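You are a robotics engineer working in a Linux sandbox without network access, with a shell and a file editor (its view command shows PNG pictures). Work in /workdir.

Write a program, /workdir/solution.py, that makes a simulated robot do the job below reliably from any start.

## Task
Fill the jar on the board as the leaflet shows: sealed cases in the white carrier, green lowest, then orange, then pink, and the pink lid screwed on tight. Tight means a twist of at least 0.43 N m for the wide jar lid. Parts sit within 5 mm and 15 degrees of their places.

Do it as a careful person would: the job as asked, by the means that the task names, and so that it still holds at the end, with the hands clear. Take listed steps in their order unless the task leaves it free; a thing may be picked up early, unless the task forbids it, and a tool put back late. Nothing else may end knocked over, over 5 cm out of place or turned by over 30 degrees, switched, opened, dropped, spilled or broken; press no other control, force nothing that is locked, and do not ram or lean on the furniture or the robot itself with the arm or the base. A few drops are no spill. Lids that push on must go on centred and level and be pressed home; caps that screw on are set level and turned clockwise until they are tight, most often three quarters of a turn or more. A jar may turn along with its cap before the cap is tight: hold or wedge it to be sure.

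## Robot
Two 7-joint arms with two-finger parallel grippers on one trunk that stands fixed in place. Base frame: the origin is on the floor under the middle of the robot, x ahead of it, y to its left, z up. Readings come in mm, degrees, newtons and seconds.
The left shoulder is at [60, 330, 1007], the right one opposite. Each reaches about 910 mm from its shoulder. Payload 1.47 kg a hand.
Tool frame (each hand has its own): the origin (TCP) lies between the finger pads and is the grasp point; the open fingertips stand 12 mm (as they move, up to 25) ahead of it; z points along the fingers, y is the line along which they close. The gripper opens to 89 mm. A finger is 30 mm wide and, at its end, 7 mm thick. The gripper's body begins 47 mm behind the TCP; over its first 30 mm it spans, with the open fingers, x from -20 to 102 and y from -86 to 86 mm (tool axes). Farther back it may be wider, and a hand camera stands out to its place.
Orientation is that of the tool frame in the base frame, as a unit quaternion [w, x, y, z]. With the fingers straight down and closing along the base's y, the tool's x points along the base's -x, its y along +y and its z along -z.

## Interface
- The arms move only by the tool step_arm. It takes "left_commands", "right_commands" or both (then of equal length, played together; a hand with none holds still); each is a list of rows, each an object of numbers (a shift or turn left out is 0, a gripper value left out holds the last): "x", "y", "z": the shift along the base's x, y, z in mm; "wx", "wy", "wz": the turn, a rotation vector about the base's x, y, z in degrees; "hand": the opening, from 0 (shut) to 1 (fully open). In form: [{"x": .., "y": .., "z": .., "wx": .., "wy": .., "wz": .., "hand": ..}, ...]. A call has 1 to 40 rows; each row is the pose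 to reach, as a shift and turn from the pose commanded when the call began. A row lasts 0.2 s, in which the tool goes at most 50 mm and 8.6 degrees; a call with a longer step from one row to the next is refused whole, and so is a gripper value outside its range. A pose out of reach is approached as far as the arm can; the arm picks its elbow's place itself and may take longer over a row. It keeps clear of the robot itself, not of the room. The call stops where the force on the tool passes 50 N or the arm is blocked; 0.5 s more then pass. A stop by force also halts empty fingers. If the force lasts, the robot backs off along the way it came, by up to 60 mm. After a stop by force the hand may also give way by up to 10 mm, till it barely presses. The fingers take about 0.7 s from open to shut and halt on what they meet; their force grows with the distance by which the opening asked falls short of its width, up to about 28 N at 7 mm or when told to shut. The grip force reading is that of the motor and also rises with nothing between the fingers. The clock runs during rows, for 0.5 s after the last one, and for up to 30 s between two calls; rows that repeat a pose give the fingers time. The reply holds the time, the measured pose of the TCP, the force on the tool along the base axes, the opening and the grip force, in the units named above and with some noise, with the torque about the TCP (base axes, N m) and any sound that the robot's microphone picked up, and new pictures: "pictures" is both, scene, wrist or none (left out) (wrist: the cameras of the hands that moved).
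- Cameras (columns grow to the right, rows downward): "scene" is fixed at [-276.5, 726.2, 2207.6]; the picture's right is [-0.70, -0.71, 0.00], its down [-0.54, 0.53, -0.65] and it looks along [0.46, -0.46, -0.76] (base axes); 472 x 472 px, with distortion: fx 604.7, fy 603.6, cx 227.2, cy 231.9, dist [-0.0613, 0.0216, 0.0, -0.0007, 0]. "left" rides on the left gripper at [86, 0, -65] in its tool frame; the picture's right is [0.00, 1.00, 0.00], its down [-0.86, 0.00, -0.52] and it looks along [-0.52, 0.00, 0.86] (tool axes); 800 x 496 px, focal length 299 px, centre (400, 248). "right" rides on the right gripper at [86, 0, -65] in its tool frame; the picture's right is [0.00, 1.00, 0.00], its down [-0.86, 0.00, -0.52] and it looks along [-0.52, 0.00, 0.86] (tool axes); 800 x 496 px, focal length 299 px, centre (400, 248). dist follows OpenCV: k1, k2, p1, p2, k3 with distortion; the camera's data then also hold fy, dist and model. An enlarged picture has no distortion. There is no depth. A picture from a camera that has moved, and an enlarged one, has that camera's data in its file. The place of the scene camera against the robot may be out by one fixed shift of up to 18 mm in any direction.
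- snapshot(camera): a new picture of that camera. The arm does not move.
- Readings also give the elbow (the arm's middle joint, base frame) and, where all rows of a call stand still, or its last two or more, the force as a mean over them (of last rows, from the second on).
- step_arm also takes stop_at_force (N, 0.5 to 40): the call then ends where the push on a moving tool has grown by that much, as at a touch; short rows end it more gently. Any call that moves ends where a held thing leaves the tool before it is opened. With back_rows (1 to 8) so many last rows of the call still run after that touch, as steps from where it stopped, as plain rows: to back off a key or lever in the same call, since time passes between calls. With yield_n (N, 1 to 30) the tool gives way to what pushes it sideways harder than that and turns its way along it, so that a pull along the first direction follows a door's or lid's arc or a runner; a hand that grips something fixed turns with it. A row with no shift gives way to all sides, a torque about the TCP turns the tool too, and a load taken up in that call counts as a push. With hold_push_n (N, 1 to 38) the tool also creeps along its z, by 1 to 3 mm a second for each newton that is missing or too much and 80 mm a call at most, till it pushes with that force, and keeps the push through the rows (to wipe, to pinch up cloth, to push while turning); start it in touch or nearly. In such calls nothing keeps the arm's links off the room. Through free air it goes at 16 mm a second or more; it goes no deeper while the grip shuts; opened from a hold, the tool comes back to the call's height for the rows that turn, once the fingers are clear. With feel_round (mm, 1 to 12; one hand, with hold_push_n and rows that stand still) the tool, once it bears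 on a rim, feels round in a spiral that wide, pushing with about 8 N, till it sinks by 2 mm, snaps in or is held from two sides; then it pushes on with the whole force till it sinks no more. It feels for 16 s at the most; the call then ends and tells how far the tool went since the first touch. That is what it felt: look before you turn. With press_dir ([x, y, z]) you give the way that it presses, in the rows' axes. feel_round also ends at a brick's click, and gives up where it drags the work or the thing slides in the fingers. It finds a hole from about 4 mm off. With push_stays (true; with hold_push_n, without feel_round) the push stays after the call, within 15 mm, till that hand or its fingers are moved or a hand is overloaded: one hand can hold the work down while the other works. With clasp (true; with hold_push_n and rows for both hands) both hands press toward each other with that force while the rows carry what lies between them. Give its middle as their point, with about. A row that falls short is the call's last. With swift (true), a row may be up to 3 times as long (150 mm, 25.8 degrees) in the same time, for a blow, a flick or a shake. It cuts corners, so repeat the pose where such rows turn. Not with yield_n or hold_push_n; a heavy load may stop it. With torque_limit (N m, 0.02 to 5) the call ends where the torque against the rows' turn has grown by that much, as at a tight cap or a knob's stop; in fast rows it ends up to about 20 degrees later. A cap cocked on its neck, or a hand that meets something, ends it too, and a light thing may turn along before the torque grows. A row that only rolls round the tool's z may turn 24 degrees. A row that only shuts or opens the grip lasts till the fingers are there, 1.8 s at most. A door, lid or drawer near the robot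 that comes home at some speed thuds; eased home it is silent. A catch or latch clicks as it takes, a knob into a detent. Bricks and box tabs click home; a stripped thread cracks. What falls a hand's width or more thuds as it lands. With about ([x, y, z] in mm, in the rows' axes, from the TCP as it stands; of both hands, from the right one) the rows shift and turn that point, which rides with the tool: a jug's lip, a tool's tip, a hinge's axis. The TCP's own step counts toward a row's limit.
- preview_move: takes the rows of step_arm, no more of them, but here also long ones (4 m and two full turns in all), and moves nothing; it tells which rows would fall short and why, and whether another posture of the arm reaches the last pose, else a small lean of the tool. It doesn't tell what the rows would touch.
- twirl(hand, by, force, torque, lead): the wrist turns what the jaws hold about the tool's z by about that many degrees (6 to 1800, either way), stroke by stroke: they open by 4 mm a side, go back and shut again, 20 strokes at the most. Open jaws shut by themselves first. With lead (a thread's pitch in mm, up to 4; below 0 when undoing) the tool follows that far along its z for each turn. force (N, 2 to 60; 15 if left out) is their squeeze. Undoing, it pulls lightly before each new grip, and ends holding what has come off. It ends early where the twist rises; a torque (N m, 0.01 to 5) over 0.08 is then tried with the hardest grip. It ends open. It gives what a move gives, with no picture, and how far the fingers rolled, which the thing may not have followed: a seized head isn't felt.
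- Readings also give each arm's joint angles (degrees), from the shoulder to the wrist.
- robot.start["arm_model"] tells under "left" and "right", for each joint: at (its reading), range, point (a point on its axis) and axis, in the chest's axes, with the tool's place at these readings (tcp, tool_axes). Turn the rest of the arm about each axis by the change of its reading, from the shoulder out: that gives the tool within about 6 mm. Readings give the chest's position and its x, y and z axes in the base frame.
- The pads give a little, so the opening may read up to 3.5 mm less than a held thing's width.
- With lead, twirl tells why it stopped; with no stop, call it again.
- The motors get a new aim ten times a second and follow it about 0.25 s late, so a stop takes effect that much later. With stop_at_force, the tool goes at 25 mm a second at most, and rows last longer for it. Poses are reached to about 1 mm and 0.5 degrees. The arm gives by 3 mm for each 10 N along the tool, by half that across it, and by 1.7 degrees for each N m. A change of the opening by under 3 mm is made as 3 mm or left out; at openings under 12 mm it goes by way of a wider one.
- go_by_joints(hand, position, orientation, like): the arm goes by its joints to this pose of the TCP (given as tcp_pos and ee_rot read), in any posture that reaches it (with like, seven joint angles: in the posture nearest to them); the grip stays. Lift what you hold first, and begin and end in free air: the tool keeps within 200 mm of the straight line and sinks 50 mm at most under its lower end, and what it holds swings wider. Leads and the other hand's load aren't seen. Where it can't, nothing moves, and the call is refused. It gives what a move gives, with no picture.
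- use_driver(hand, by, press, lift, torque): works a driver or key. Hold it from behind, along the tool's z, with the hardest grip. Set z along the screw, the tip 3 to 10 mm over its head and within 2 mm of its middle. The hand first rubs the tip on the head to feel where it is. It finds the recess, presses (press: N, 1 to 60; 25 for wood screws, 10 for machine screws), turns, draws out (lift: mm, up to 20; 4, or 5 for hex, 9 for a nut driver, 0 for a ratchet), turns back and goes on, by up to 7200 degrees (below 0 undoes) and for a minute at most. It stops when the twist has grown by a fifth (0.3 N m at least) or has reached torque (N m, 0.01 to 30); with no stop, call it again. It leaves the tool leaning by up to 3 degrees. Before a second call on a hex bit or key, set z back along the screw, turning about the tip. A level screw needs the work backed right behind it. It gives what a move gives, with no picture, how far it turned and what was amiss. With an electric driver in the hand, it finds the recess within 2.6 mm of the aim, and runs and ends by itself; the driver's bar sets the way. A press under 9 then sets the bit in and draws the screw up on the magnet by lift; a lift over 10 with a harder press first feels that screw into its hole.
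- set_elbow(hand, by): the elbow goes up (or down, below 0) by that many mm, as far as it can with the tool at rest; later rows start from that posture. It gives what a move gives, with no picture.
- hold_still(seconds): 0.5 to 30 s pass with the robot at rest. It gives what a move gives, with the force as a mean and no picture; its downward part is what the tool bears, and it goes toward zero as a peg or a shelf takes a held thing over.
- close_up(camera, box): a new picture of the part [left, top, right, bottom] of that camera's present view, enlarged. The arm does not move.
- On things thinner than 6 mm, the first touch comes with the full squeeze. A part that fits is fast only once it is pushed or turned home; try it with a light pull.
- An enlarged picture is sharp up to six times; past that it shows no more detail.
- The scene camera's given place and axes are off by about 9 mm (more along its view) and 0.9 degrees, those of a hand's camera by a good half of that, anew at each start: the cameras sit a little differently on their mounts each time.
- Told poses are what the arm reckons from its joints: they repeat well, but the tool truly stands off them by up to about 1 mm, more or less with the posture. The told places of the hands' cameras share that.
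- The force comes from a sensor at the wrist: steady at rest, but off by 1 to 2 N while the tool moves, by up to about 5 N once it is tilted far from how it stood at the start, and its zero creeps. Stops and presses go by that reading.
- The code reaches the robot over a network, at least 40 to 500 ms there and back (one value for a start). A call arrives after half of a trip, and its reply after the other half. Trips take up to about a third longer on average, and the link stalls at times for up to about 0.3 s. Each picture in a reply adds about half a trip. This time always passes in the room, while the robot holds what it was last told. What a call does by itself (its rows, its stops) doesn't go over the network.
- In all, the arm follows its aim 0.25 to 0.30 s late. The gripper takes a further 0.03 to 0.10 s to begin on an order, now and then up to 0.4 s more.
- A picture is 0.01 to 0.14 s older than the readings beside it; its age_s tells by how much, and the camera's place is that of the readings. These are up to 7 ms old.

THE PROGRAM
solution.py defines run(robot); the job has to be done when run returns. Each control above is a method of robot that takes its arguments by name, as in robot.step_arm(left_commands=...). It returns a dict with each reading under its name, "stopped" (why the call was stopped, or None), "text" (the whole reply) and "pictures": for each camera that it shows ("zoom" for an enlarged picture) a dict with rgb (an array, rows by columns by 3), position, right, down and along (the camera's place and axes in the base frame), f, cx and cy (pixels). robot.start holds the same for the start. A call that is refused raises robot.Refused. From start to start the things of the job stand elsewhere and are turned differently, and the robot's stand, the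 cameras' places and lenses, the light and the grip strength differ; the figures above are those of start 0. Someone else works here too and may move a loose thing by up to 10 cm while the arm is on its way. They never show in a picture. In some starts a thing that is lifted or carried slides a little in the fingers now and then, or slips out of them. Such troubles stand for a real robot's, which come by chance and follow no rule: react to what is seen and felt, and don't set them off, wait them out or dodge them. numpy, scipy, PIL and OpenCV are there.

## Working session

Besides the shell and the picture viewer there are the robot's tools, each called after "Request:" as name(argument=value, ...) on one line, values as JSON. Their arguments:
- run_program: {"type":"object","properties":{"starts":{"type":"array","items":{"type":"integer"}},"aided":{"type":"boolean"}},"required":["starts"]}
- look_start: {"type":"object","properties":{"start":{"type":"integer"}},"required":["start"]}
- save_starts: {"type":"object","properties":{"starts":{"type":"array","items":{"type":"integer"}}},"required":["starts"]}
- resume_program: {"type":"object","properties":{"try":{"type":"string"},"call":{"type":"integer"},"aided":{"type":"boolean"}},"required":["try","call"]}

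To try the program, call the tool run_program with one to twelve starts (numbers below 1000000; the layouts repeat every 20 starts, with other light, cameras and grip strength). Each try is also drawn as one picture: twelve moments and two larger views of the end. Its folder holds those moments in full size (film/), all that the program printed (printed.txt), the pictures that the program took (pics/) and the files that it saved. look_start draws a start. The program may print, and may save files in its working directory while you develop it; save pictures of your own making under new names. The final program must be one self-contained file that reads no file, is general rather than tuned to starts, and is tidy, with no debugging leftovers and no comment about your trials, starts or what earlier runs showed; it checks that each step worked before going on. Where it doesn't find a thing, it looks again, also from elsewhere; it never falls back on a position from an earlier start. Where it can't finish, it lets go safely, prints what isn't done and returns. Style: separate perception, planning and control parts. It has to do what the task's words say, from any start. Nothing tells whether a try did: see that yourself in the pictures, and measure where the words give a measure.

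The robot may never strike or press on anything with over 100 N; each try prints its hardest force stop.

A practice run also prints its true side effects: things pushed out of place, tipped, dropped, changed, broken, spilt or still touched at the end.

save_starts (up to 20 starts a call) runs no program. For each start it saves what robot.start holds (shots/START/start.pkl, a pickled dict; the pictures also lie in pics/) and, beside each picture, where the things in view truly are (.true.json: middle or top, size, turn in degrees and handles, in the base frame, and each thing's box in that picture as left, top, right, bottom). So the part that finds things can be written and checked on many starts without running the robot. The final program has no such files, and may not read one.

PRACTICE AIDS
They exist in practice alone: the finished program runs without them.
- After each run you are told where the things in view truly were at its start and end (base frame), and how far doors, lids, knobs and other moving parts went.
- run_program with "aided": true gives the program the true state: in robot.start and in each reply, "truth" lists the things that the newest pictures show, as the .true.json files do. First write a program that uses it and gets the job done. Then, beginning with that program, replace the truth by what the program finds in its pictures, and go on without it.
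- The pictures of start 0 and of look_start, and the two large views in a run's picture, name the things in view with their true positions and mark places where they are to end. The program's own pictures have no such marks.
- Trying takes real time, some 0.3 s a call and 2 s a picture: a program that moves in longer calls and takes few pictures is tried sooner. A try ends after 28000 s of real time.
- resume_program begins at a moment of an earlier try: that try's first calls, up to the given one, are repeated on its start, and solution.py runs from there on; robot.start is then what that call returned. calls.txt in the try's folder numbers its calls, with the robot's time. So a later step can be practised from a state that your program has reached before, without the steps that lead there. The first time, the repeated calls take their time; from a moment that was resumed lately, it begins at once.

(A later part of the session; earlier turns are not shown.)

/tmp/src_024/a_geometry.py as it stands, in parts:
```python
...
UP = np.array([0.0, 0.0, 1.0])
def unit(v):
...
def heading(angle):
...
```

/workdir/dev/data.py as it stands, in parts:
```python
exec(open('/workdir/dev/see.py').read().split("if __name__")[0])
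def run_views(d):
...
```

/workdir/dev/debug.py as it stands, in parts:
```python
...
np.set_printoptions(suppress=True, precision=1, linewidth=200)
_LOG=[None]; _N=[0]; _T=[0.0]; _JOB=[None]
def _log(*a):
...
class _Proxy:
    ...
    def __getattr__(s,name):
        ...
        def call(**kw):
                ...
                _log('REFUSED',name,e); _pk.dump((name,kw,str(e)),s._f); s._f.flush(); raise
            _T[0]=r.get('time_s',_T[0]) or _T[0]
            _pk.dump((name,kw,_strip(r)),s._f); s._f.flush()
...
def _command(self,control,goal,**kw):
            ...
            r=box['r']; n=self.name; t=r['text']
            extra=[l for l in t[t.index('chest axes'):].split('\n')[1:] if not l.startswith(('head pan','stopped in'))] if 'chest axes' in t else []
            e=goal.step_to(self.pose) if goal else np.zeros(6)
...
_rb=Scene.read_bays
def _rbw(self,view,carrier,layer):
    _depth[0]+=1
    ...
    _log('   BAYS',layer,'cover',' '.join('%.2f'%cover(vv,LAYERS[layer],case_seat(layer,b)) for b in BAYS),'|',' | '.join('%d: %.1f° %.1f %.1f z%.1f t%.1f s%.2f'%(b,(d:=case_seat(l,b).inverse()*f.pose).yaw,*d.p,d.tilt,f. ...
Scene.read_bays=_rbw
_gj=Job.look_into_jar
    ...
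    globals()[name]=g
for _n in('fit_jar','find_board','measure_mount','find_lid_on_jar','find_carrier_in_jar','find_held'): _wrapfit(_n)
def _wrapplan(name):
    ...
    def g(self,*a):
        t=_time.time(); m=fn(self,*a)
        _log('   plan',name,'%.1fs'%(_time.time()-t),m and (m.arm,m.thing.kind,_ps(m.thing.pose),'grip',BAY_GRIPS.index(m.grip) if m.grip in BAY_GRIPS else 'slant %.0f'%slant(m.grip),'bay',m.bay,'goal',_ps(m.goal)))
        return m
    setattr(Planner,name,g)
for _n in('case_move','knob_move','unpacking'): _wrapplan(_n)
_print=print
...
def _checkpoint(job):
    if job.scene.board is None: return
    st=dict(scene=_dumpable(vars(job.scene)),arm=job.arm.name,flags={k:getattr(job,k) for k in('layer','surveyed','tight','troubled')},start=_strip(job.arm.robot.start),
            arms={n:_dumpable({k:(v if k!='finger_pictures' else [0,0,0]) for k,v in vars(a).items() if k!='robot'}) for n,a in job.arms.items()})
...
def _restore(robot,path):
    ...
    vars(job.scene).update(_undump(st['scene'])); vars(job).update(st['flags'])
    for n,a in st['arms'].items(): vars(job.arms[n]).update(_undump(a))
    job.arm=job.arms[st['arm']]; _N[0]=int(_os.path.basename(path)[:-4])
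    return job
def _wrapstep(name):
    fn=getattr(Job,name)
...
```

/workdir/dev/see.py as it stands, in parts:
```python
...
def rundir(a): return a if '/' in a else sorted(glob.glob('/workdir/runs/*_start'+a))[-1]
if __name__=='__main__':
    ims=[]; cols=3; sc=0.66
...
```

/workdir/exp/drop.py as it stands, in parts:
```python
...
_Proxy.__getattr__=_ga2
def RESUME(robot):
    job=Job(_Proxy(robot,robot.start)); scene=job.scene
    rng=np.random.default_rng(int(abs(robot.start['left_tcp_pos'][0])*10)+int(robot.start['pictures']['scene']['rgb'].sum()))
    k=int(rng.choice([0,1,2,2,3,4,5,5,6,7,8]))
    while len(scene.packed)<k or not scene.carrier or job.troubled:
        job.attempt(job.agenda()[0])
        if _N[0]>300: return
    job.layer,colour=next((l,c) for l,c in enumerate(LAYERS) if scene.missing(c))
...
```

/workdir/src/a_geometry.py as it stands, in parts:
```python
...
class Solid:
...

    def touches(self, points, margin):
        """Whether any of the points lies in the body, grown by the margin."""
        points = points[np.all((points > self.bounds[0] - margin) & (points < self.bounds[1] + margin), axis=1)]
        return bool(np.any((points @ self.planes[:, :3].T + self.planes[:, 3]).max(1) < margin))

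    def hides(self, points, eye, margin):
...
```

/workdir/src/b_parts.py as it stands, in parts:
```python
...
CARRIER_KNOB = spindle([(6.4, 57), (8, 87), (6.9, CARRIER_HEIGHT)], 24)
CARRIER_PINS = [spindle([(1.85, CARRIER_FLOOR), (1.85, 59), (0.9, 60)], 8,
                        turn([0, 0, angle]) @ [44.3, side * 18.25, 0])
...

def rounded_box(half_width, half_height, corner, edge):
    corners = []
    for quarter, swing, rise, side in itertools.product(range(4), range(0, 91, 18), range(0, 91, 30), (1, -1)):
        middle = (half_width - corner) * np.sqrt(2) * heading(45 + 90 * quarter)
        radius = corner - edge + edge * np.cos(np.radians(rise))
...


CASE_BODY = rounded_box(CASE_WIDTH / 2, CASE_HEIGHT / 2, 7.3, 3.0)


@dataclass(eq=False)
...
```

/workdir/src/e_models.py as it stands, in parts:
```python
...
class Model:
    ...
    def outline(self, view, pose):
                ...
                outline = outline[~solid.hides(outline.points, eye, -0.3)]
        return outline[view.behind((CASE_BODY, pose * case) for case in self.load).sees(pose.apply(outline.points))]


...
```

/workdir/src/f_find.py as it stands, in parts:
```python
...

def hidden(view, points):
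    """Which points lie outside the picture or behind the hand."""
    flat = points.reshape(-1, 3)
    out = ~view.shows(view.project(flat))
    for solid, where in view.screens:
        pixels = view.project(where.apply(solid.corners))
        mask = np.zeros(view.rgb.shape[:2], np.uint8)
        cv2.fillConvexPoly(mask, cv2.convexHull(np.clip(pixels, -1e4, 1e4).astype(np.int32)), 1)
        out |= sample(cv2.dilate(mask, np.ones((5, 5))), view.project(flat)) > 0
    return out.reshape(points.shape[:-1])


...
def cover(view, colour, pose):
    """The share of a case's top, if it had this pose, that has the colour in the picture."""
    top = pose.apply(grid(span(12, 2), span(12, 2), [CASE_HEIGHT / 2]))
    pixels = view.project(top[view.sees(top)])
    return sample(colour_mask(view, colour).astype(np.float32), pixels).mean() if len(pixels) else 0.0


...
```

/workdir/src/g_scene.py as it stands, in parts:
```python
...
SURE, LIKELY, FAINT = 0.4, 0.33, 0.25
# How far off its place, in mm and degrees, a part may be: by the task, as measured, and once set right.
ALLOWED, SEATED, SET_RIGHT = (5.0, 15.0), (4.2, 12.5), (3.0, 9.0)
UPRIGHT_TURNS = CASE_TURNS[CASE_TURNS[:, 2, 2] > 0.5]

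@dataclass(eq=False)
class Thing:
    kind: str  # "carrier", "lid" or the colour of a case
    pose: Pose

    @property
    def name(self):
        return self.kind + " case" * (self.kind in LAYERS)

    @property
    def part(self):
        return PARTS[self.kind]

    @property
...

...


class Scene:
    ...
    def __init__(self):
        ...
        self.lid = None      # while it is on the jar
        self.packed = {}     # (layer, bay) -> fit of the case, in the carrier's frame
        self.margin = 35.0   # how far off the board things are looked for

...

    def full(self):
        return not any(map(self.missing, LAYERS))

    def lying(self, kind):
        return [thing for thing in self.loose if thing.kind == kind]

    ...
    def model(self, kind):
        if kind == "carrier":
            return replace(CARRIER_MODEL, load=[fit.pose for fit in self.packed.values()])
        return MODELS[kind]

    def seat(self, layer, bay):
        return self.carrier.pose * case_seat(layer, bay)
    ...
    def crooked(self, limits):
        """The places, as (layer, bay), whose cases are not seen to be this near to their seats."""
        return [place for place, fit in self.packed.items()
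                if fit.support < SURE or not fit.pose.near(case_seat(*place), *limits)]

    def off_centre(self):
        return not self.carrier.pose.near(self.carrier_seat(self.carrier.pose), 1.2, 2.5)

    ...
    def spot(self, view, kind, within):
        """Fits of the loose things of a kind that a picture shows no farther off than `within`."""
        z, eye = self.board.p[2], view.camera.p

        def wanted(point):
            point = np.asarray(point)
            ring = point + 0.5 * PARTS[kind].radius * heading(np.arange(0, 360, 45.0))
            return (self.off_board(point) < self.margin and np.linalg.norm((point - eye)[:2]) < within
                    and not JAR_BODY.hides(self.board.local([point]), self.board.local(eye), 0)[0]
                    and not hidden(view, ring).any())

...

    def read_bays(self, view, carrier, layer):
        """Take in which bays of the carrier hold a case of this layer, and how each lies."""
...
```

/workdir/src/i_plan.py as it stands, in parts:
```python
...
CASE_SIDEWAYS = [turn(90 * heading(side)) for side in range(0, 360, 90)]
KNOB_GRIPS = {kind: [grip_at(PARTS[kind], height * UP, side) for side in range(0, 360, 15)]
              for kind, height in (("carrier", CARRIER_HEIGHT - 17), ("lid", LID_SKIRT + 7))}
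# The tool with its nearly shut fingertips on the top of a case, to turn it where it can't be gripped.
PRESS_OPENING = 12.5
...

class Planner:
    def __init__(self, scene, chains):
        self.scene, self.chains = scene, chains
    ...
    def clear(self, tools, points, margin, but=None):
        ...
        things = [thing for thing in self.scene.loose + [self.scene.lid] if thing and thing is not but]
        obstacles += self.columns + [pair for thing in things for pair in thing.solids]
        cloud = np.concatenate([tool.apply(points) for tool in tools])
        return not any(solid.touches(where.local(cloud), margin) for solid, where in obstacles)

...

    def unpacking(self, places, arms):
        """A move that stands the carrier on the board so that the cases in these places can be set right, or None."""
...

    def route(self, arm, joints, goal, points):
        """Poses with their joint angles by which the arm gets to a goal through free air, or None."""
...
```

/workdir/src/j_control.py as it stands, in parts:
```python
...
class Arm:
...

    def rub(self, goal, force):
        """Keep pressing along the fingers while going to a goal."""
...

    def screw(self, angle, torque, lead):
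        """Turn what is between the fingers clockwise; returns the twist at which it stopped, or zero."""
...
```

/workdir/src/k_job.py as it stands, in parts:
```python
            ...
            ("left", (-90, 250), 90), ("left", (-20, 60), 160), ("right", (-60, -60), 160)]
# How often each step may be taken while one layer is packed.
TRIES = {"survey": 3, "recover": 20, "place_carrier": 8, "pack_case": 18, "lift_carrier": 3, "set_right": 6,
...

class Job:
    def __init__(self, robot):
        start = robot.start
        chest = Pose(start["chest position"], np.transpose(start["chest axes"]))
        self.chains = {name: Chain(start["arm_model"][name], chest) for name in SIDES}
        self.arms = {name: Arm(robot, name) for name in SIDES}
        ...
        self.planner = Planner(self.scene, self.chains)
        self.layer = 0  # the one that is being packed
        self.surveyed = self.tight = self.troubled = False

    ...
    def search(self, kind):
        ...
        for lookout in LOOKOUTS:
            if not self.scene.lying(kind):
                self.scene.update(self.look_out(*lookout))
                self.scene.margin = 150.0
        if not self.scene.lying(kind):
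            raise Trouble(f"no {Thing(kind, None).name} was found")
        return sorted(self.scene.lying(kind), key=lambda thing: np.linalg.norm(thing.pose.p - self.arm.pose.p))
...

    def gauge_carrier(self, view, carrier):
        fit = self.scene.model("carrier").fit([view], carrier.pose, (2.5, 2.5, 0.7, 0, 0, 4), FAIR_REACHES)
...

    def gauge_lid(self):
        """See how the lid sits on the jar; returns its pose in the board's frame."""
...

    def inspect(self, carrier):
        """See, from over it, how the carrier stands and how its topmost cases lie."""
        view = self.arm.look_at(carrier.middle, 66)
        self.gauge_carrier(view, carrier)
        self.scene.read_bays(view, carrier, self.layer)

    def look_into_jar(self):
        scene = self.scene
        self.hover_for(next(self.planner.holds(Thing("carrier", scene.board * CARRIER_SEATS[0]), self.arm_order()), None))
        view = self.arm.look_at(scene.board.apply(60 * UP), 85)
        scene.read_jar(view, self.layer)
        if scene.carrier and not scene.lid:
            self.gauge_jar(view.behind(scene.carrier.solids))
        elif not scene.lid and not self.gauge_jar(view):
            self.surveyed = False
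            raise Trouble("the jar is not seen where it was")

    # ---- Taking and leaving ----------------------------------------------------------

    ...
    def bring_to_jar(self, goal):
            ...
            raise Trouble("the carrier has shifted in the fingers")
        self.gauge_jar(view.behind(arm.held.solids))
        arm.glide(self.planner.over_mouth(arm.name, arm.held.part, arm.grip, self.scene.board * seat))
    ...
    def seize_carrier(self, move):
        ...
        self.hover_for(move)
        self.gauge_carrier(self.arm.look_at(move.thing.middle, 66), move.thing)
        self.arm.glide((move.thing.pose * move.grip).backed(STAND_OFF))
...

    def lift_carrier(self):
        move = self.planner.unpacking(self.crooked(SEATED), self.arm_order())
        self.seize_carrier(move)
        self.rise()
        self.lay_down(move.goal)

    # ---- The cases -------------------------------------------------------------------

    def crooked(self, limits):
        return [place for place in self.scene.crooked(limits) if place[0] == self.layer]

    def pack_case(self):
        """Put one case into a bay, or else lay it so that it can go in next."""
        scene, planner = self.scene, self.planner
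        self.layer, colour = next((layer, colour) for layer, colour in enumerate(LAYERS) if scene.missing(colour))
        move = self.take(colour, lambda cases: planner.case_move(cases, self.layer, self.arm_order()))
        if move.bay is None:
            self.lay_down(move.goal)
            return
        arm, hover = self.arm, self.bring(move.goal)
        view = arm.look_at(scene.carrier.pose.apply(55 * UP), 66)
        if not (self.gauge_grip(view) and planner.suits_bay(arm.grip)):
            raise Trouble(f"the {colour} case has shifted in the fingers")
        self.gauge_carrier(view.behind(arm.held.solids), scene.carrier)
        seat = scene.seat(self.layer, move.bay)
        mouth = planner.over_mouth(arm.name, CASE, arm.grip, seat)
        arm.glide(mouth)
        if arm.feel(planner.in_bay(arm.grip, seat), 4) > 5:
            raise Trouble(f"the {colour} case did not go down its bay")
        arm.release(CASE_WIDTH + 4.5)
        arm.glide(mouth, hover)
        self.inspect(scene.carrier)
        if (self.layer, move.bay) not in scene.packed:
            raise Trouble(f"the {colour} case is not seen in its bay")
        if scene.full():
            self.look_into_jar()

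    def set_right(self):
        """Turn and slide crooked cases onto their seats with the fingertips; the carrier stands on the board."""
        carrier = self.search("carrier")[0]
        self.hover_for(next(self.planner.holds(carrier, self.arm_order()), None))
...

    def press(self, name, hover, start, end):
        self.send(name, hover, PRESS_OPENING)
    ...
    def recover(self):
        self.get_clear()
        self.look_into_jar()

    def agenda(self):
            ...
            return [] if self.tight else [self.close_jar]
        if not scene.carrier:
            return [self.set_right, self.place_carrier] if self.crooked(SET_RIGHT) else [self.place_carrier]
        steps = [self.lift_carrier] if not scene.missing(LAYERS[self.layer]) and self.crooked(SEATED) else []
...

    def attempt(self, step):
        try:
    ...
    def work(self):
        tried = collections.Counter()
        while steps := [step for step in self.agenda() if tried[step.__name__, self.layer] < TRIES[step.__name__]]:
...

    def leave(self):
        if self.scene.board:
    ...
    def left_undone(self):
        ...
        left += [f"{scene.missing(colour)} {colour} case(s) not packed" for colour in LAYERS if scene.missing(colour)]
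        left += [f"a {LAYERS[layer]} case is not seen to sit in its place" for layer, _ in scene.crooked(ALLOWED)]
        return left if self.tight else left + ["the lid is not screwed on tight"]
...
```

View /tmp/a.png

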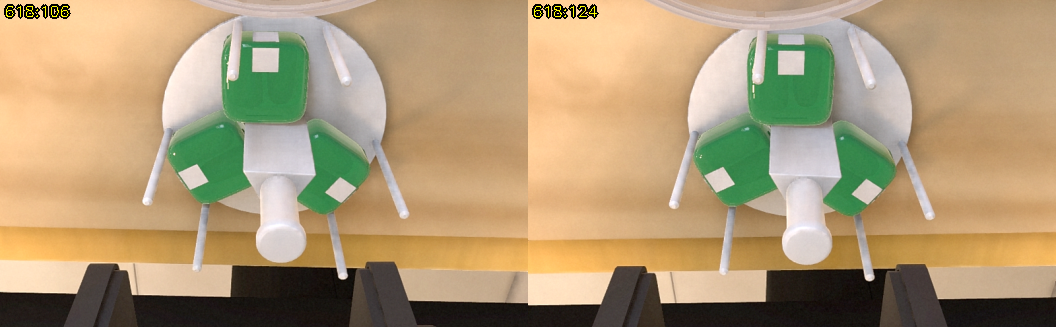

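```bash
cd /workdir; cat > /tmp/e.py <<'E'
exec(open('/workdir/dev/ed.py').read())
sub('a_geometry.py','''    def touches(self, points, margin):
        """Whether any of the points lies in the body, grown by the margin."""
        points = points[np.all((points > self.bounds[0] - margin) & (points < self.bounds[1] + margin), axis=1)]
        return bool(np.any((points @ self.planes[:, :3].T + self.planes[:, 3]).max(1) < margin))
''','''    def holds(self, points, margin):
        """Which of the points lie in the body, grown by the margin."""
        inside = np.all((points > self.bounds[0] - margin) & (points < self.bounds[1] + margin), axis=1)
        inside[inside] = (points[inside] @ self.planes[:, :3].T + self.planes[:, 3]).max(1) < margin
        return inside
''')
sub('b_parts.py','''CASE_BODY = rounded_box(CASE_WIDTH / 2, CASE_HEIGHT / 2, 7.3, 3.0)
''','''CASE_BODY = rounded_box(CASE_WIDTH / 2, CASE_HEIGHT / 2, 7.3, 3.0)
CASE_BLOCK = rounded_box(CASE_WIDTH / 2, CASE_HEIGHT / 2, 7.3, 3.0, 45, 90)  # coarser, for a case that is in the way
''')
sub('b_parts.py','''def rounded_box(half_width, half_height, corner, edge):
    corners = []
    for quarter, swing, rise, side in itertools.product(range(4), range(0, 91, 18), range(0, 91, 30), (1, -1)):
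''','''def rounded_box(half_width, half_height, corner, edge, corner_step=18, edge_step=30):
    corners = []
    for quarter, swing, rise, side in itertools.product(range(4), range(0, 91, corner_step), range(0, 91, edge_step),
                                                        (1, -1)):
''')
sub('b_parts.py','''CARRIER_PINS = [''','''CARRIER_SPACE = spindle([(52, 0), (52, 60)], 16)
CARRIER_PINS = [''')
sub('e_models.py','(CASE_BODY, pose * case) for case in self.load','(CASE_BLOCK, pose * case) for case in self.load')

sub('f_find.py','''def hidden(view, points):
    """Which points lie outside the picture or behind the hand."""
    flat = points.reshape(-1, 3)
    out = ~view.shows(view.project(flat))
    for solid, where in view.screens:
        pixels = view.project(where.apply(solid.corners))
        mask = np.zeros(view.rgb.shape[:2], np.uint8)
        cv2.fillConvexPoly(mask, cv2.convexHull(np.clip(pixels, -1e4, 1e4).astype(np.int32)), 1)
        out |= sample(cv2.dilate(mask, np.ones((5, 5))), view.project(flat)) > 0
    return out.reshape(points.shape[:-1])
''','''def disk(radius):
    return cv2.getStructuringElement(cv2.MORPH_ELLIPSE, (2 * round(radius) + 1,) * 2)


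def shadow(view, solids, border):
    """A mask of the pixels that placed solids cover, with a border of so many pixels."""
    mask = np.zeros(view.rgb.shape[:2], np.uint8)
    for solid, where in solids:
        pixels = view.project(where.apply(solid.corners))
        cv2.fillConvexPoly(mask, cv2.convexHull(np.clip(pixels, -1e4, 1e4).astype(np.int32)), 1)
    return cv2.dilate(mask, disk(border))


def hidden(view, points):
    """Which points lie outside the picture or behind the hand."""
    pixels = view.project(points)
    return ~view.shows(pixels) | (sample(shadow(view, view.screens, 2), pixels) > 0)
''')
sub('f_find.py','''    return sample(colour_mask(view, colour).astype(np.float32), pixels).mean() if len(pixels) else 0.0
''','''    return sample(colour_mask(view, colour).astype(np.float32), pixels).mean() if len(pixels) > 15 else np.nan
''')
sub('f_find.py','''    """The share of a case's top, if it had this pose, that has the colour in the picture."""''',
'''    """The share of a case's top, if it had this pose, that has the colour in the picture; nan if it is hidden."""''')
open('/workdir/src/f_find.py','a').write('''

# The space round the carrier as cells, and a case as points that fill it, in every turn that looks different.
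CELL = 2.0
CELL_AXES = span(90, CELL), span(90, CELL), np.arange(-25.0, 125.0, CELL)
CASE_FILL = grid(span(16, 8), span(16, 8), span(8, 8))
CASE_FILL = CASE_FILL[CASE_BODY.holds(CASE_FILL, 0)]
STRAY_TURNS = np.array([lean @ turn([0, 0, yaw]) for lean in leanings(range(0, 91, 15)) for yaw in range(0, 90, 15)])


def carve(views, colour, packed, radius):
    """The cells that the pictures allow for a case of this colour, and those of them that no packed case explains.

    The views are in the carrier's frame, and have the carrier and all its cases as screens.
    """
    cells = grid(*CELL_AXES)
    shown, odd = [], np.zeros(len(cells), bool)
    for view in views:
        mask, pixels, scale = colour_mask(view, colour).astype(np.uint8), view.project(cells), view.scale(30 * UP)
        shown.append(sample(cv2.morphologyEx(mask, cv2.MORPH_CLOSE, disk(6 * scale)), pixels) > 0)
        odd |= sample(mask & ~shadow(view, [(CASE_BLOCK, pose) for pose in packed], 2.5 * scale), pixels) > 0
    free = (np.sum(shown, 0) >= 2) & (cells[:, 2] > 0) & (np.linalg.norm(cells[:, :2], axis=1) < radius)
    for solid, where in views[0].screens:
        free[free] = ~solid.holds(where.local(cells[free]), -1.0)
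    for view, coloured in zip(views, shown):
        free[free & ~coloured] = ~view.sees(cells[free & ~coloured])
    shape = [len(axis) for axis in CELL_AXES]
    return free.reshape(shape), (free & odd).reshape(shape)


def find_stray(views, colour, packed, radius):
    """A case that lies anyhow on the carrier, short of which of its faces is which; see carve()."""
    free, odd = carve(views, colour, packed, radius)
    if odd.sum() * CELL ** 3 < 3000:
        return Fit(Pose(), 0.0)
    depth = ndimage.distance_transform_edt(free) - ndimage.distance_transform_edt(~free)
    worth = (np.clip(depth, -3, 0.5) + odd).ravel()
    centres = np.flatnonzero((depth > 1.5) & ndimage.binary_dilation(odd, iterations=3))
    centres = centres[np.argsort(-ndimage.uniform_filter(worth.reshape(free.shape), 9).ravel()[centres])[:500]]
    offsets = np.round(CASE_FILL @ STRAY_TURNS.transpose(0, 2, 1) / CELL).astype(int) @ np.array(free.strides)
    scores = np.array([worth.take(centres[:, None] + offset, mode="clip").mean(1) for offset in offsets])
    model = Model(MODELS[colour].bodies, faint=MODELS[colour].faint)
    places = grid(*CELL_AXES)[centres]
    return max((model.fit(views, Pose(places[np.argmax(scores[k])], STRAY_TURNS[k]), (3, 3, 3, 9, 9, 9), FAIR_REACHES)
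                for k in np.argsort(-scores.max(1))[:8]), key=lambda fit: fit.support)
''')

sub('g_scene.py','''    pose: Pose

    @property
    def name(self):
        return self.kind + " case" * (self.kind in LAYERS)

    @property
    def part(self):
        return PARTS[self.kind]
''','''    pose: Pose
    part: Part = None

    def __post_init__(self):
        self.part = self.part or PARTS[self.kind]

    @property
    def name(self):
        return self.kind + " case" * (self.kind in LAYERS)
''')
sub('g_scene.py','''    @property
    def solids(self):
        return [(solid, self.pose) for solid in self.part.solids]

''','')
sub('g_scene.py','''        self.packed = {}     # (layer, bay) -> fit of the case, in the carrier's frame
''','''        self.packed = {}     # (layer, bay) -> pose of the case, in the carrier's frame
        self.stray = None    # place, in that frame, of a case that lies on the carrier but not in a bay
''')
sub('g_scene.py','load=[fit.pose for fit in self.packed.values()])','load=list(self.packed.values()))')
sub('g_scene.py','''    def seat(self, layer, bay):''','''    def solids(self, thing):
        """The placed solids of a thing; for the carrier, with those of its cases."""
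        load = self.packed.values() if thing.kind == "carrier" else []
        return ([(solid, thing.pose) for solid in thing.part.solids]
                + [(CASE_BLOCK, thing.pose * case) for case in load])

    def seat(self, layer, bay):''')
sub('g_scene.py','''        """The places, as (layer, bay), whose cases are not seen to be this near to their seats."""
        return [place for place, fit in self.packed.items()
                if fit.support < SURE or not fit.pose.near(case_seat(*place), *limits)]
''','''        """The places, as (layer, bay), whose cases are not this near to their seats."""
        return [place for place, pose in self.packed.items() if not pose.near(case_seat(*place), *limits)]

    def to_unpack(self):
        """The places of the crooked cases that no other covers."""
        return [(layer, bay) for layer, bay in self.crooked(SEATED) if (layer + 1, bay) not in self.packed]
''')
sub('g_scene.py','''        z, eye = self.board.p[2], view.camera.p

''','''        z, eye = self.board.p[2], view.camera.p
        spaces = [(JAR_BODY, self.board)]
        if kind in LAYERS and (self.packed or self.stray is not None):
            spaces += [(CARRIER_SPACE, carrier.pose) for carrier in self.lying("carrier")]

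''')
sub('g_scene.py','''                    and not JAR_BODY.hides(self.board.local([point]), self.board.local(eye), 0)[0]
''','''                    and not any(solid.hides(at.local([point]), at.local(eye), 0)[0] for solid, at in spaces)
''')
s=open('/workdir/src/g_scene.py').read()
old=s[s.index('    def read_bays('):]
sub('g_scene.py',old,'''    def read_bays(self, view, carrier):
        """Take in how high each bay of the carrier is filled, and how its topmost case lies."""
        carrier_view = view.within(carrier.pose).behind((solid, Pose()) for solid in CARRIER.solids)
        for bay in BAYS:
            view = carrier_view.behind((CASE_BLOCK, pose) for place, pose in self.packed.items() if place[1] != bay)
            for layer, colour in reversed(list(enumerate(LAYERS))):
                seat = case_seat(layer, bay)
                if cover(view, colour, seat) < 0.2:
                    self.packed.pop((layer, bay), None)
                    continue
                if layer == 0 or (layer - 1, bay) in self.packed:
                    fit = find_seated(view, colour, seat)
                    if fit.support > SURE and fit.pose.near(seat, 9, 35) and sealed(view, colour, fit.pose) > -0.05:
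                        self.packed[layer, bay] = fit.pose
                break

    def read_stray(self, views, carrier):
        """Take in whether a case lies amiss on the carrier; returns that case, or None."""
        views = [view.behind(self.solids(carrier)).within(carrier.pose) for view in views]
        for layer, colour in enumerate(LAYERS):
            if self.missing(colour):
                packed = [pose for place, pose in self.packed.items() if place[0] == layer]
                fit = find_stray(views, colour, packed, JAR_RADIUS + (0 if self.carrier else 15))
                if fit.support > 0:
                    self.stray = fit.pose.p
                    return Thing(colour, carrier.pose * fit.pose)
        self.stray = None
        return None

    def read_jar(self, view):
        """Take in what is on the jar, or else what is in it."""
        carrier = find_carrier_in_jar(view.within(self.board), self.model("carrier"))
        if self.full():
            lid = find_lid_on_jar(view.within(self.board))
            self.lid = Thing("lid", self.board * lid.pose) if lid.support > max(LIKELY, carrier.support) else None
        if self.lid is None:
            self.carrier = Thing("carrier", self.board * carrier.pose) if carrier.support > LIKELY else None
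            if self.carrier:
                self.read_bays(view, self.carrier)
''')
sub('g_scene.py','''by the task, as measured, and once set right.
ALLOWED, SEATED, SET_RIGHT = (5.0, 15.0), (4.2, 12.5), (3.0, 9.0)''','''by the task, and as measured.
ALLOWED, SEATED = (5.0, 15.0), (4.0, 12.5)''')

s=open('/workdir/src/i_plan.py').read()
sub('i_plan.py',s[s.index("# The tool with its nearly shut"):s.index("\n\n@dataclass\nclass Move")],'''# Ways to pinch a case in a tight place: the turn that brings the pinched faces to y, and their flat stretch.
SIDE_FACE, BROAD_FACE = grid(span(10, 2), [0], span(6, 2)), grid(span(13, 2), [0], span(13, 2))
PINCHES = [(replace(CASE, width=width, opening=width + 4.5), turn(R), face)
           for width, R, face in ((CASE_WIDTH, (0, 0, 0), SIDE_FACE), (CASE_WIDTH, (0, 0, 90), SIDE_FACE),
                                  (CASE_HEIGHT, (90, 0, 0), BROAD_FACE))]
''')
sub('i_plan.py','''class Planner:
''','''def pinches(case, obstacles, margin):
    """Grips on any part of a case with which the fingers miss the obstacle points, each with its merit."""
    shifts = span(22, 1.0)[:, None]
    for (part, flip, face), side, pitch in itertools.product(PINCHES, (0, 180), range(0, 360, 10)):
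        R = turn([0, 0, side]) @ turn([0, pitch, 0])
        frame = case.pose * Pose(R=flip @ R)
        if slant(frame) > 60:
            continue
        x, y, z = frame.local(obstacles).T
        depth = np.full(len(shifts), 4.0 - fingertip(part.opening))
        for low, high in (solid.bounds for solid in finger_solids(part.opening)[:2]):
            beside = (np.abs(y) > low[1] - margin) & (np.abs(y) < high[1] + margin)
            ahead = np.where(np.abs(x[beside] - shifts) < high[0] + margin, z[beside], np.inf)
            depth = np.minimum(depth, ahead.min(1, initial=np.inf) - high[2] - margin)
        x, _, z = (face @ R).T
        area = 4.0 * ((np.abs(x - shifts) < 14) & (z < depth[:, None] + fingertip(part.opening) - 1.5)).sum(1)
        best = np.argmax(np.minimum(area, 160) - np.abs(shifts[:, 0]))
        if area[best] >= 24:
            grip = Pose(flip @ R @ [shifts[best, 0], 0, depth[best]], flip @ R)
            yield min(area[best], 100) + 20 * margin - 0.5 * slant(frame), replace(case, part=part), grip


class Planner:
''')
sub('i_plan.py','''for thing in things for pair in thing.solids]''','''for thing in things for pair in self.scene.solids(thing)]''')
sub('i_plan.py','''        return not any(solid.touches(where.local(cloud), margin) for solid, where in obstacles)''','''        return not any(solid.holds(where.local(cloud), margin).any() for solid, where in obstacles)''')
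s=open('/workdir/src/i_plan.py').read()
sub('i_plan.py',s[s.index("    def unpacking("):s.index("    def route(")],'''    def lifting(self, focus, arms):
        """A move that stands the carrier on the board with a point of it turned away from the jar, or None."""
        for move in itertools.islice(self.holds(self.scene.carrier, arms), 12):
            for rest in self.rests(move.arm, move.thing, move.grip, [np.eye(3)]):
                if unit(rest.R @ focus * [1, 1, 0]) @ unit(rest.p - self.scene.board.p) > 0.2:
                    return replace(move, goal=rest)
        return None

    def unpacking(self, case, carrier, arms):
        """A move that takes a case off the carrier, which stands on the board, and lays it down; or None."""
        floor = carrier.pose.apply(grid(span(90, 3), span(90, 3), [CARRIER_FLOOR]))
        points = np.concatenate([floor] + [at.apply(solid.wires(2.5)) for solid, at in self.scene.solids(carrier)])
        points = points[np.linalg.norm(points - case.pose.p, axis=1) < 65]
        options = [option for margin in (2.5, 1.5, 0.7, 0.0) for option in pinches(case, points, margin)]
        for _, thing, grip in sorted(options, key=lambda option: -option[0]):
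            tool = thing.pose * grip
            if self.clear(tool.way_to(tool.backed(STAND_OFF), 5), grip.local(CASE.wires), -3.0):
                turns = sorted(CASE_LAYS, key=lambda R: slant(Pose(R=R) * grip))[:2]
                for arm in (arm for arm in arms if self.can_take(arm, thing, grip, thing.pose, -0.5)):
                    for rest in self.rests(arm, thing, grip, turns):
                        return Move(arm, thing, grip, rest)
        return None

    def viewpoints(self, arm, point):
        """Poses of the tool from which its camera sees a point from four sides, in the order of the wrist's turn."""
        chain, poses = self.chains[arm], []
        for side in range(0, 360, 90):
            tool = Pose(point + 20 * heading(side), turn([0, 0, side + 180]) @ DOWN)
            poses.append(self.raised(arm, tool, most_lean=20))
        return sorted(filter(None, poses), key=lambda pose: chain.solve(pose)[6])

''')
sub('i_plan.py','''KNOB_GRIPS = {''','''CASE_LAYS = [np.eye(3), DOWN] + CASE_SIDEWAYS
KNOB_GRIPS = {''')
s=open('/workdir/src/j_control.py').read()
sub('j_control.py',s[s.index("    def rub("):s.index("    def screw(")],'')
E
python3 /tmp/e.py; cat > /tmp/t4.py <<'E'
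exec(open('/workdir/dev/see.py').read().split("if __name__")[0])
R=replies('runs/025_start601'); s=R[0][2]; chest=Pose(s["chest position"], np.transpose(s["chest axes"]))
chains={h:Chain(s['arm_model'][h],chest) for h in SIDES}
sc=Scene(); sc.board=Pose([537,10,761]); pl=Planner(sc,chains)
car=Thing('carrier',Pose.level([405,10,761],180)); sc.loose=[car]
rng=np.random.default_rng(0)
def free(pose,others):
    return not any(sol.holds(at.local(pose.apply(CASE_BODY.corners)),-0.2).any() or CASE_BODY.holds(pose.local(at.apply(sol.wires(2))),-0.2).any() for sol,at in others)
n=0
while n<16:
    layer=rng.integers(3)
    sc.packed={(l,b):case_seat(l,b)*Pose.level([*rng.normal(0,1,2),0],rng.normal(0,4)) for l in range(layer+1) for b in BAYS if (l,b)!=(layer,0)}
    d=Pose.level([rng.uniform(-3,6),rng.uniform(-7,7),0],rng.uniform(-40,40)); pose=car.pose*case_seat(layer,0)*d
    if d.near(Pose(),*SEATED) or not free(pose.shifted(.3*UP),sc.solids(car)): continue
    n+=1; t=time.time(); m=pl.unpacking(Thing(LAYERS[layer],pose),car,['left','right'])
    print(layer,d.p[:2],'%.0f'%d.yaw,'%.1fs'%(time.time()-t),m and (m.arm,m.thing.part.width,m.grip.backed(-fingertip(m.thing.part.width)).p,'slant %.0f'%slant(pose*m.grip),[g for g in (2.4,1.4,.6,0) if pl.has_room(m.thing,pose*m.grip,g)][:1]))
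E
python3 /tmp/t4.py
```

```text
2 [4.31 2.35] 37 1.7s ('right', 34.7, array([ -0.  , -17.  ,  -4.43]), 'slant 0', [2.4])
1 [5.84 1.  ] -39 1.6s ('left', 34.7, array([ 0.  , 12.  , -4.43]), 'slant 0', [2.4])
2 [-1.28  5.08] 5 1.6s ('left', 34.7, array([-2.  ,  0.  , -4.43]), 'slant 0', [0.6])
2 [2.79 3.16] -33 1.6s ('left', 34.7, array([ 0.  , 12.  , -4.43]), 'slant 0', [0.6])
1 [ 2.53 -2.46] 17 1.1s ('left', 34.7, array([ -0.  , -19.  ,  -2.33]), 'slant 0', [0])
1 [3.58 0.95] 32 1.2s ('right', 34.7, array([ -0.  , -15.  ,  -4.43]), 'slant 0', [0])
2 [3.19 1.21] -31 1.6s ('left', 34.7, array([ 0.  , 15.  , -4.43]), 'slant 0', [0])
2 [-2.36  3.94] -2 1.5s ('left', 34.7, array([ 1.  ,  0.  , -4.43]), 'slant 0', [1.4])
1 [-0.01 -3.56] 18 1.0s None
0 [ 1.59 -4.85] -22 1.0s None
0 [1.46 4.81] -40 1.1s ('left', 34.7, array([ 0.  , 15.  , -4.43]), 'slant 0', [0.6])
1 [ 3.35 -0.68] 24 1.2s ('left', 34.7, array([ -0.  , -19.  ,  -0.83]), 'slant 0', [1.4])
1 [1.64 0.24] 31 1.2s ('right', 34.7, array([ -0.  , -17.  ,  -3.83]), 'slant 0', [1.4])
2 [3.68 0.44] 26 1.2s ('left', 34.7, array([ -0.  , -21.  ,  -2.83]), 'slant 0', [2.4])
1 [ 3.16 -1.86] 33 1.1s ('right', 34.7, array([ -0.  , -13.  ,  -4.43]), 'slant 0', [])
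1 [ 0.41 -3.41] -15 1.0s None
```

```bash
cd /workdir; python3 - <<'E'
s=open('/tmp/t4.py').read()
s=s[:s.index("    n+=1;")].replace("while n<16","while n<14").replace("rng.uniform(-40,40)","rng.uniform(-28,28)")+'''    if any(not free(car.pose*p.shifted(.3*UP),[(s_,car.pose) for s_ in CARRIER.solids]) for (l,b),p in sc.packed.items() if l==layer): continue
    m=pl.unpacking(Thing(LAYERS[layer],pose),car,['left','right'])
    if m: print('.',end=''); continue
    n+=1; out=[]
    for b in(1,2):
        sc.packed[layer,0]=car.pose.inverse()*pose; nb=sc.packed.pop((layer,b))
        m1=pl.unpacking(Thing(LAYERS[layer],car.pose*nb),car,['left','right'])
        del sc.packed[layer,0]
        m2=pl.unpacking(Thing(LAYERS[layer],pose),car,['left','right'])
        sc.packed[layer,b]=nb; out.append((bool(m1),bool(m2)))
    print(layer,d.p[:2],'%.0f'%d.yaw,out,flush=True)
'''
open('/tmp/t5.py','w').write(s)
E
timeout 550 python3 /tmp/t5.py
```

```text
.......1 [0.63 4.48] 22 [(False, True), (False, False)]
....0 [2.55 1.32] -22 [(False, True), (False, False)]
....2 [0.97 2.97] 23 [(True, True), (True, False)]
.0 [1.5 3.5] -20 [(False, True), (False, False)]
.0 [-0.08  2.05] 19 [(False, False), (False, False)]
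..0 [0.89 2.57] -16 [(False, True), (False, False)]
1 [ 1.63 -0.48] 13 [(False, True), (False, False)]
0 [2.96 1.81] 21 [(False, False), (False, True)]
.....1 [0.79 3.68] 19 [(False, True), (True, False)]
1 [1.06 2.  ] 21 [(False, True), (False, False)]
..0 [-1.59 -6.93] -8 [(False, False), (False, False)]
.0 [ 0.32 -0.69] 13 [(False, False), (False, False)]
......0 [0.45 2.89] -13 [(False, True), (False, False)]
...0 [ 3.59 -0.46] 17 [(False, False), (False, True)]
```

```bash
cd /workdir; cat > /tmp/e.py <<'E'
exec(open('/workdir/dev/ed.py').read())
o=open('/tmp/src_024/i_plan.py').read()
sub('i_plan.py',"\n\n@dataclass\nclass Move",o[o.index("# The tool with its nearly shut"):o.index("\n\n@dataclass\nclass Move")]+"\n\n@dataclass\nclass Move")
sub('i_plan.py','''    def viewpoints(''','''    def pressing(self, carrier, place, arms):
        """An arm, and the tool's poses over a crooked case, on it and when it has been turned right; or None."""
        seat, lying = case_seat(*place), self.scene.packed[place]
        error = wrap(lying.yaw - seat.yaw)
        for arm, press in itertools.product(arms, PRESSES):
            start = carrier.pose * Pose.level(lying.at_height(seat.p[2]).p, seat.yaw + error / 2) * press
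            end = carrier.pose * Pose.level(seat.p, seat.yaw - error / 2) * press
            hover = self.raised(arm, start, most_lean=0)
            if (self.reaches(arm, start, hover) and self.reaches(arm, end, hover)
                    and self.clear([start, end] + start.way_to(hover, 4), hand_wires(13), 3.0, but=carrier)):
                return arm, hover, start, end
        return None

    def viewpoints(''')
o=open('/tmp/src_024/j_control.py').read()
sub('j_control.py',"    def screw(",o[o.index("    def rub("):o.index("    def screw(")]+"    def screw(")

K='k_job.py'
s=open('/workdir/src/'+K).read()
def between(a,b): return s[s.index(a):s.index(b,s.index(a))]
sub(K,between('# How often each step','\n\n\nclass Job'),'''# How often each step may be taken, and how many searches may be in vain.
TRIES = {"survey": 3, "recover": 40, "place_carrier": 16, "pack_case": 50, "lift_carrier": 10, "take_off_stray": 14,
         "set_right": 10, "centre_carrier": 2, "close_jar": 6}
VAIN_SEARCHES = 4''')
sub(K,'''        self.layer = 0  # the one that is being packed
''','''        self.vain_searches = 0
''')
sub(K,'''        if not self.scene.lying(kind):
            raise Trouble(f"no {Thing''','''        if not self.scene.lying(kind):
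            self.vain_searches += 1
            if kind in LAYERS and self.vain_searches == 2:  # it may be hidden in the jar
                self.scene.stray = np.zeros(3)
            raise Trouble(f"no {Thing''')
sub(K,between('    def gauge_carrier(','    def gauge_lid('),'''    def gauge_carrier(self, views, carrier, play=2.5):
        model = self.scene.model("carrier")
        fit = model.fit(views, carrier.pose, (play, play, 0.7, 0, 0, 4), WIDE_REACHES if play > 3 else FAIR_REACHES)
        if fit.support < LIKELY:
            self.scene.forget(carrier)
            raise Trouble("the carrier is not seen where it was")
        carrier.pose = fit.pose

''')
sub(K,between('    def inspect(','    def look_into_jar('),'''    def inspect(self, carrier):
        """See, from over it, how the carrier stands and how its topmost cases lie."""
        view = self.arm.look_at(carrier.middle, 66)
        self.gauge_carrier([view], carrier, 2.5 if self.scene.carrier else 6.0)
        self.scene.read_bays(view, carrier)

    def look_for_stray(self, carrier):
        """Look at the carrier from all round; returns the case that lies amiss on it, or None."""
        views = []
        for pose in self.planner.viewpoints(self.arm.name, carrier.pose.p):
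            self.travel(self.arm, pose)
            views.append(self.arm.look_at(carrier.middle, 75))
        if len(views) < 2:
            raise Trouble("the carrier can't be seen from all round")
        self.gauge_carrier(views, carrier)
        return self.scene.read_stray(views, carrier)

''')
sub(K,'scene.read_jar(view, self.layer)','scene.read_jar(view)')
sub(K,'view.behind(scene.carrier.solids)','view.behind(scene.solids(scene.carrier))')
sub(K,'self.gauge_jar(view.behind(arm.held.solids))','self.gauge_jar(view.behind(self.scene.solids(arm.held)))')
sub(K,'self.gauge_carrier(self.arm.look_at(move.thing.middle, 66), move.thing)','self.gauge_carrier([self.arm.look_at(move.thing.middle, 66)], move.thing)')
sub(K,between('    def lift_carrier(','    def press('),'''    def lift_carrier(self):
        """Stand the carrier on the board, where the fingers can get at all that is on it."""
        scene = self.scene
        focus = scene.stray if scene.stray is not None else scene.packed[scene.to_set_right()[0]].p
        move = self.planner.lifting(focus, self.arm_order())
        self.seize_carrier(move)
        if self.arm.feel(self.arm.aim.shifted(JAR_HEIGHT * UP), 6) > 5:
            raise Trouble("the carrier is stuck in the jar")
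        self.rise()
        self.lay_down(move.goal)

    # ---- The cases -------------------------------------------------------------------

    def pack_case(self):
        """Put one case into a bay, or else lay it so that it can go in next."""
        scene, planner = self.scene, self.planner
        layer = scene.open_layer()
        colour = LAYERS[layer]
        move = self.take(colour, lambda cases: planner.case_move(cases, layer, self.arm_order()))
        if move.bay is None:
            self.lay_down(move.goal)
            return
        arm, hover = self.arm, self.bring(move.goal)
        view = arm.look_at(scene.carrier.pose.apply(55 * UP), 66)
        if not (self.gauge_grip(view) and planner.suits_bay(arm.grip)):
            raise Trouble(f"the {colour} case has shifted in the fingers")
        self.gauge_carrier([view.behind(scene.solids(arm.held))], scene.carrier)
        seat = scene.seat(layer, move.bay)
        mouth = planner.over_mouth(arm.name, CASE, arm.grip, seat)
        arm.glide(mouth)
        if arm.feel(planner.in_bay(arm.grip, seat), 4) > 5:
            raise Trouble(f"the {colour} case did not go down its bay")
        arm.release(CASE_WIDTH + 4.5)
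        arm.glide(mouth, hover)
        self.inspect(scene.carrier)
        if (layer, move.bay) not in scene.packed:
            raise Trouble(f"the {colour} case is not seen in its bay")
        if scene.full():
            self.look_into_jar()

    def visit_carrier(self):
        """Inspect the carrier, which stands on the board; returns it."""
        carrier = self.search("carrier")[0]
        self.hover_for(next(self.planner.holds(carrier, self.arm_order()), None))
        self.inspect(carrier)
        return carrier

    def unpack(self, move):
        """Take a case off the carrier and lay it on the board."""
        hover = self.hover_for(move)
        arm, tool = self.arm, move.thing.pose * move.grip
        arm.glide(hover, tool.backed(STAND_OFF))
        if arm.feel(tool, 3) > 2.5:
            self.planner.failed.append((arm.name, tool))
            raise Trouble(f"the fingers met something on their way to the {move.thing.name} on the carrier")
        arm.seize(move.thing, move.grip)
        arm.feel(arm.aim.backed(STAND_OFF), 6)
        arm.glide(tool.backed(STAND_OFF), hover)
        self.lay_down(move.goal)
        self.scene.forget(move.thing)
        self.scene.update(arm.look(), within=200, kinds=[move.thing.kind])

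    def take_off_stray(self):
        carrier = self.visit_carrier()
        stray = self.look_for_stray(carrier)
        if stray:
            move = self.planner.unpacking(stray, carrier, self.arm_order())
            if move is None:
                raise Trouble(f"no way was found to take the stray {stray.name}")
            self.unpack(move)

    def set_right(self):
        """Take a crooked case out of its bay or, where there is no room to grip it, turn it with the fingertips."""
        scene, carrier = self.scene, self.visit_carrier()
        for place in scene.to_set_right()[:1]:
            pressing = self.planner.pressing(carrier, place, self.arm_order())
            pose = scene.packed.pop(place)
            move = self.planner.unpacking(Thing(LAYERS[place[0]], carrier.pose * pose), carrier, self.arm_order())
            if move and not (pressing and pose.near(case_seat(*place), 3.5, 30)):
                self.unpack(move)
            elif pressing:
                self.press(*pressing)
            self.visit_carrier()

''')
sub(K,'''        self.get_clear()
        self.look_into_jar()
''','''        scene = self.scene
        self.get_clear()
        self.look_into_jar()
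        if scene.carrier and scene.unaccounted():
            self.look_for_stray(scene.carrier)
''')
sub(K,between('        if not scene.carrier:\n            return [self.set_right','    def attempt('),'''        amiss = [self.take_off_stray] * (scene.stray is not None) + [self.set_right] * bool(scene.to_set_right())
        if not scene.carrier:
            return amiss + [self.place_carrier]
        steps = [self.lift_carrier] if any(map(self.may_try, amiss)) else []
        if not scene.full():
            return steps + [self.pack_case]
        return steps + [self.centre_carrier] * scene.off_centre() + [self.close_jar]

    def may_try(self, step):
        return self.tried[step.__name__] < TRIES[step.__name__] and self.vain_searches < VAIN_SEARCHES

''')
sub(K,between('        tried = collections.Counter()','    def leave('),'''        while step := next(filter(self.may_try, self.agenda()), None):
            self.tried[step.__name__] += 1
            self.attempt(step)

''')
sub(K,'''        self.vain_searches = 0
''','''        self.tried, self.vain_searches = collections.Counter(), 0
''')
sub(K,'''f"a {LAYERS[layer]} case is not seen to sit in its place"''','''f"a {LAYERS[layer]} case does not sit in its place"''')
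s=open('/workdir/src/g_scene.py').read()
sub('g_scene.py',between('    def to_unpack(','    def off_centre('),'''    def to_set_right(self):
        """The places of the crooked cases that lie open and are about to be covered."""
        return [(layer, bay) for layer, bay in self.crooked(SEATED)
                if (layer + 1, bay) not in self.packed and (layer < self.open_layer() or not self.carrier)]

''')
sub('g_scene.py',between('    def full(','    def lying('),'''    def open_layer(self):
        """The number of full layers."""
        return next((layer for layer, colour in enumerate(LAYERS) if self.missing(colour)), len(LAYERS))

    def full(self):
        return self.open_layer() == len(LAYERS)

    def unaccounted(self):
        """Whether a case of the open layer is known to be neither in a bay nor on the board."""
        return any(self.missing(colour) > len(self.lying(colour)) for colour in LAYERS[self.open_layer():][:1])

''')
sub('g_scene.py','''        return not self.carrier.pose.near(self.carrier_seat(self.carrier.pose), 1.2, 2.5)''','''        return not self.carrier.pose.near(self.carrier_seat(self.carrier.pose), 1.4, 2.5)''')

d=open('/workdir/dev/debug.py').read()
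old=d[d.index('def _rbw('):d.index('Scene.read_bays=')]
d=d.replace(old,'''def _rbw(self,view,carrier):
    _depth[0]+=1; _SE.clear()
    try: _rb(self,view,carrier)
    finally: _depth[0]-=1
    _log('   BAYS',len(self.packed),' | '.join(_SE))
_SE=[]; _fs=find_seated
def find_seated(view,colour,seat):
    f=_fs(view,colour,seat); d=seat.inverse()*f.pose
    _SE.append('%s%d: %.0f° %.1f %.1f z%.1f t%.0f s%.2f l%.2f'%(colour[0],round(seat.yaw/120)%3,d.yaw,*d.p,d.tilt,f.support,sealed(view,colour,f.pose))); return f
_cv=carve
def carve(views,colour,*a):
    free,odd=_cv(views,colour,*a); _log('   carve',colour,len(views),'free',free.sum()*8,'odd',odd.sum()*8); return free,odd
''')
d=d.replace("'find_held'): _wrapfit","'find_held','find_stray'): _wrapfit").replace("'knob_move','unpacking')","'knob_move','unpacking','lifting')")
d=d.replace("('layer','surveyed'","('surveyed'").replace("else 'slant %.0f'%slant(m.grip)","else 'w %.0f slant %.0f tip %s'%(m.thing.part.width,slant(m.thing.pose*m.grip),m.grip.backed(-fingertip(m.thing.part.width)).p)")
d=d.replace("    for n,a in st['arms'].items()","    job.scene.packed={k:getattr(v,'pose',v) for k,v in job.scene.packed.items()}\n    for n,a in st['arms'].items()")
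d=d.replace("            _T[0]=r.get(","            if r.get('truth'): _TR[0]=r['truth']\n            _T[0]=r.get(").replace("_JOB=[None]","_TR=[None]")
d=d.replace("def _wrapstep(name):","""_rs=Scene.read_stray
def _rsw(self,views,carrier):
    t=_rs(self,views,carrier)
    T=_TR[0] or []; T=T.get('things',[]) if isinstance(T,dict) else T
    if t: _log('   STRAY',t.kind,t.pose.p,'axis',t.pose.R[:,2].round(2).tolist(),'truth',[(x['centre'],x['yaw'],x['tilt']) for x in T if x['name']=='sealed case' and np.linalg.norm(x['centre']-t.pose.p)<14])
    return t
Scene.read_stray=_rsw
def _wrapstep(name):""")
open('/workdir/dev/debug.py','w').write(d)
open('/workdir/exp/res.py','w').write('''def RESUME(robot):
    job=_restore(robot,'/workdir/runs/025_start602/ck/165.pkl'); job.troubled=True
    n=len(job.scene.packed)
    while step := next(filter(job.may_try, job.agenda()), None):
        job.tried[step.__name__]+=1; job.attempt(step)
        if len(job.scene.packed)>n or _N[0]>330: break
''')
E
python3 /tmp/e.py; ./build.sh exp/res.py
```

```text
2247 lines
```

Request:
resume_program(try="025_start602", call=165, aided=true)

```text
start 602: the program ran to its end; ended at 722 s after 166 calls; force stops 0; side effects: none; picture: runs/026_start602/film.png
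truly, at the start (base frame, mm): case carrier middle [305.0, -40.0, 805.0], turned -60.0 degrees; sealed case middle [483.0, 63.0, 770.0], turned -178.0 degrees; sealed case middle [413.0, 238.0, 770.0], turned 17.0 degrees; sealed case middle [302.0, -174.0, 770.0], turned -80.0 degrees; sealed case middle [305.0, 120.0, 770.0], turned 88.0 degrees; sealed case middle [404.0, -151.0, 770.0], turned -37.0 degrees; sealed case middle [250.0, -270.0, 770.0], turned 55.0 degrees; sealed case middle [521.0, 141.0, 767.0], turned -69.0 degrees; sealed case middle [390.0, 74.0, 770.0], turned -93.0 degrees; sealed case middle [244.0, 232.0, 770.0], turned -176.0 degrees; wide jar lid middle [407.0, -303.0, 782.0], turned -87.0 degrees; jar lid middle [605.0, -98.0, 859.0], turned -160.0 degrees; wide jar middle [437.0, -40.0, 810.0], turned -90.0 degrees; jar leaflet middle [620.0, -375.0, 883.0], turned -90.0 degrees; jar board middle [377.0, -40.0, 759.0], turned -90.0 degrees; knobbed jar middle [605.0, -98.0, 800.0], turned -160.0 degrees
truly, at the end (base frame, mm): case carrier middle [307.0, -40.0, 805.0], turned 1.0 degrees; sealed case middle [332.0, -39.0, 774.0], turned 92.0 degrees; sealed case middle [296.0, -64.0, 774.0], turned -35.0 degrees; sealed case middle [293.0, -16.0, 774.0], turned -154.0 degrees; sealed case middle [293.0, -16.0, 792.0], turned -139.0 degrees; sealed case middle [334.0, -41.0, 792.0], turned 85.0 degrees; sealed case middle [276.0, 42.0, 778.0], turned -100.0 degrees; sealed case middle [521.0, 141.0, 766.0], turned -69.0 degrees; sealed case middle [390.0, 74.0, 770.0], turned -93.0 degrees; sealed case middle [244.0, 232.0, 770.0], turned -176.0 degrees; wide jar lid middle [407.0, -303.0, 782.0], turned -87.0 degrees; wide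 jar middle [437.0, -39.0, 810.0], turned -90.0 degrees; jar lid middle [605.0, -98.0, 859.0], turned -160.0 degrees; jar board middle [377.0, -40.0, 759.0], turned -90.0 degrees; knobbed jar middle [605.0, -98.0, 800.0], turned -160.0 degrees; case lid middle [694.0, -63.0, 784.0], turned to -0.0 degrees (shut 0.0, open 170.0)
truly, parts that move: case lid turns from 0 (shut) to 170 (open) degrees: -0 at the start, -0 to -0 on the way, -0 at the end; case lid turns from 0 (shut) to 170 (open) degrees: -0 at the start, -0 to -0 on the way, -0 at the end; case lid turns from 0 (shut) to 170 (open) degrees: -0 at the start, -0 to -0 on the way, -0 at the end; case lid turns from 0 (shut) to 170 (open) degrees: -0 at the start, -0 to -0 on the way, -0 at the end
[200] Trouble: no way was found to take the stray orange case.
[217] Trouble: the fingers met something on their way to the orange case on the carrier.
[257] Trouble: no way was found to take the stray orange case.
[269] Trouble: no way was found to take the stray orange case.
[281] Trouble: no way was found to take the stray orange case.
[293] Trouble: no way was found to take the stray orange case.
[305] Trouble: no way was found to take the stray orange case.
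[317] Trouble: no way was found to take the stray orange case.
[329] Trouble: no way was found to take the stray orange case.
calls 331 robot s 721.7 real s 804
```

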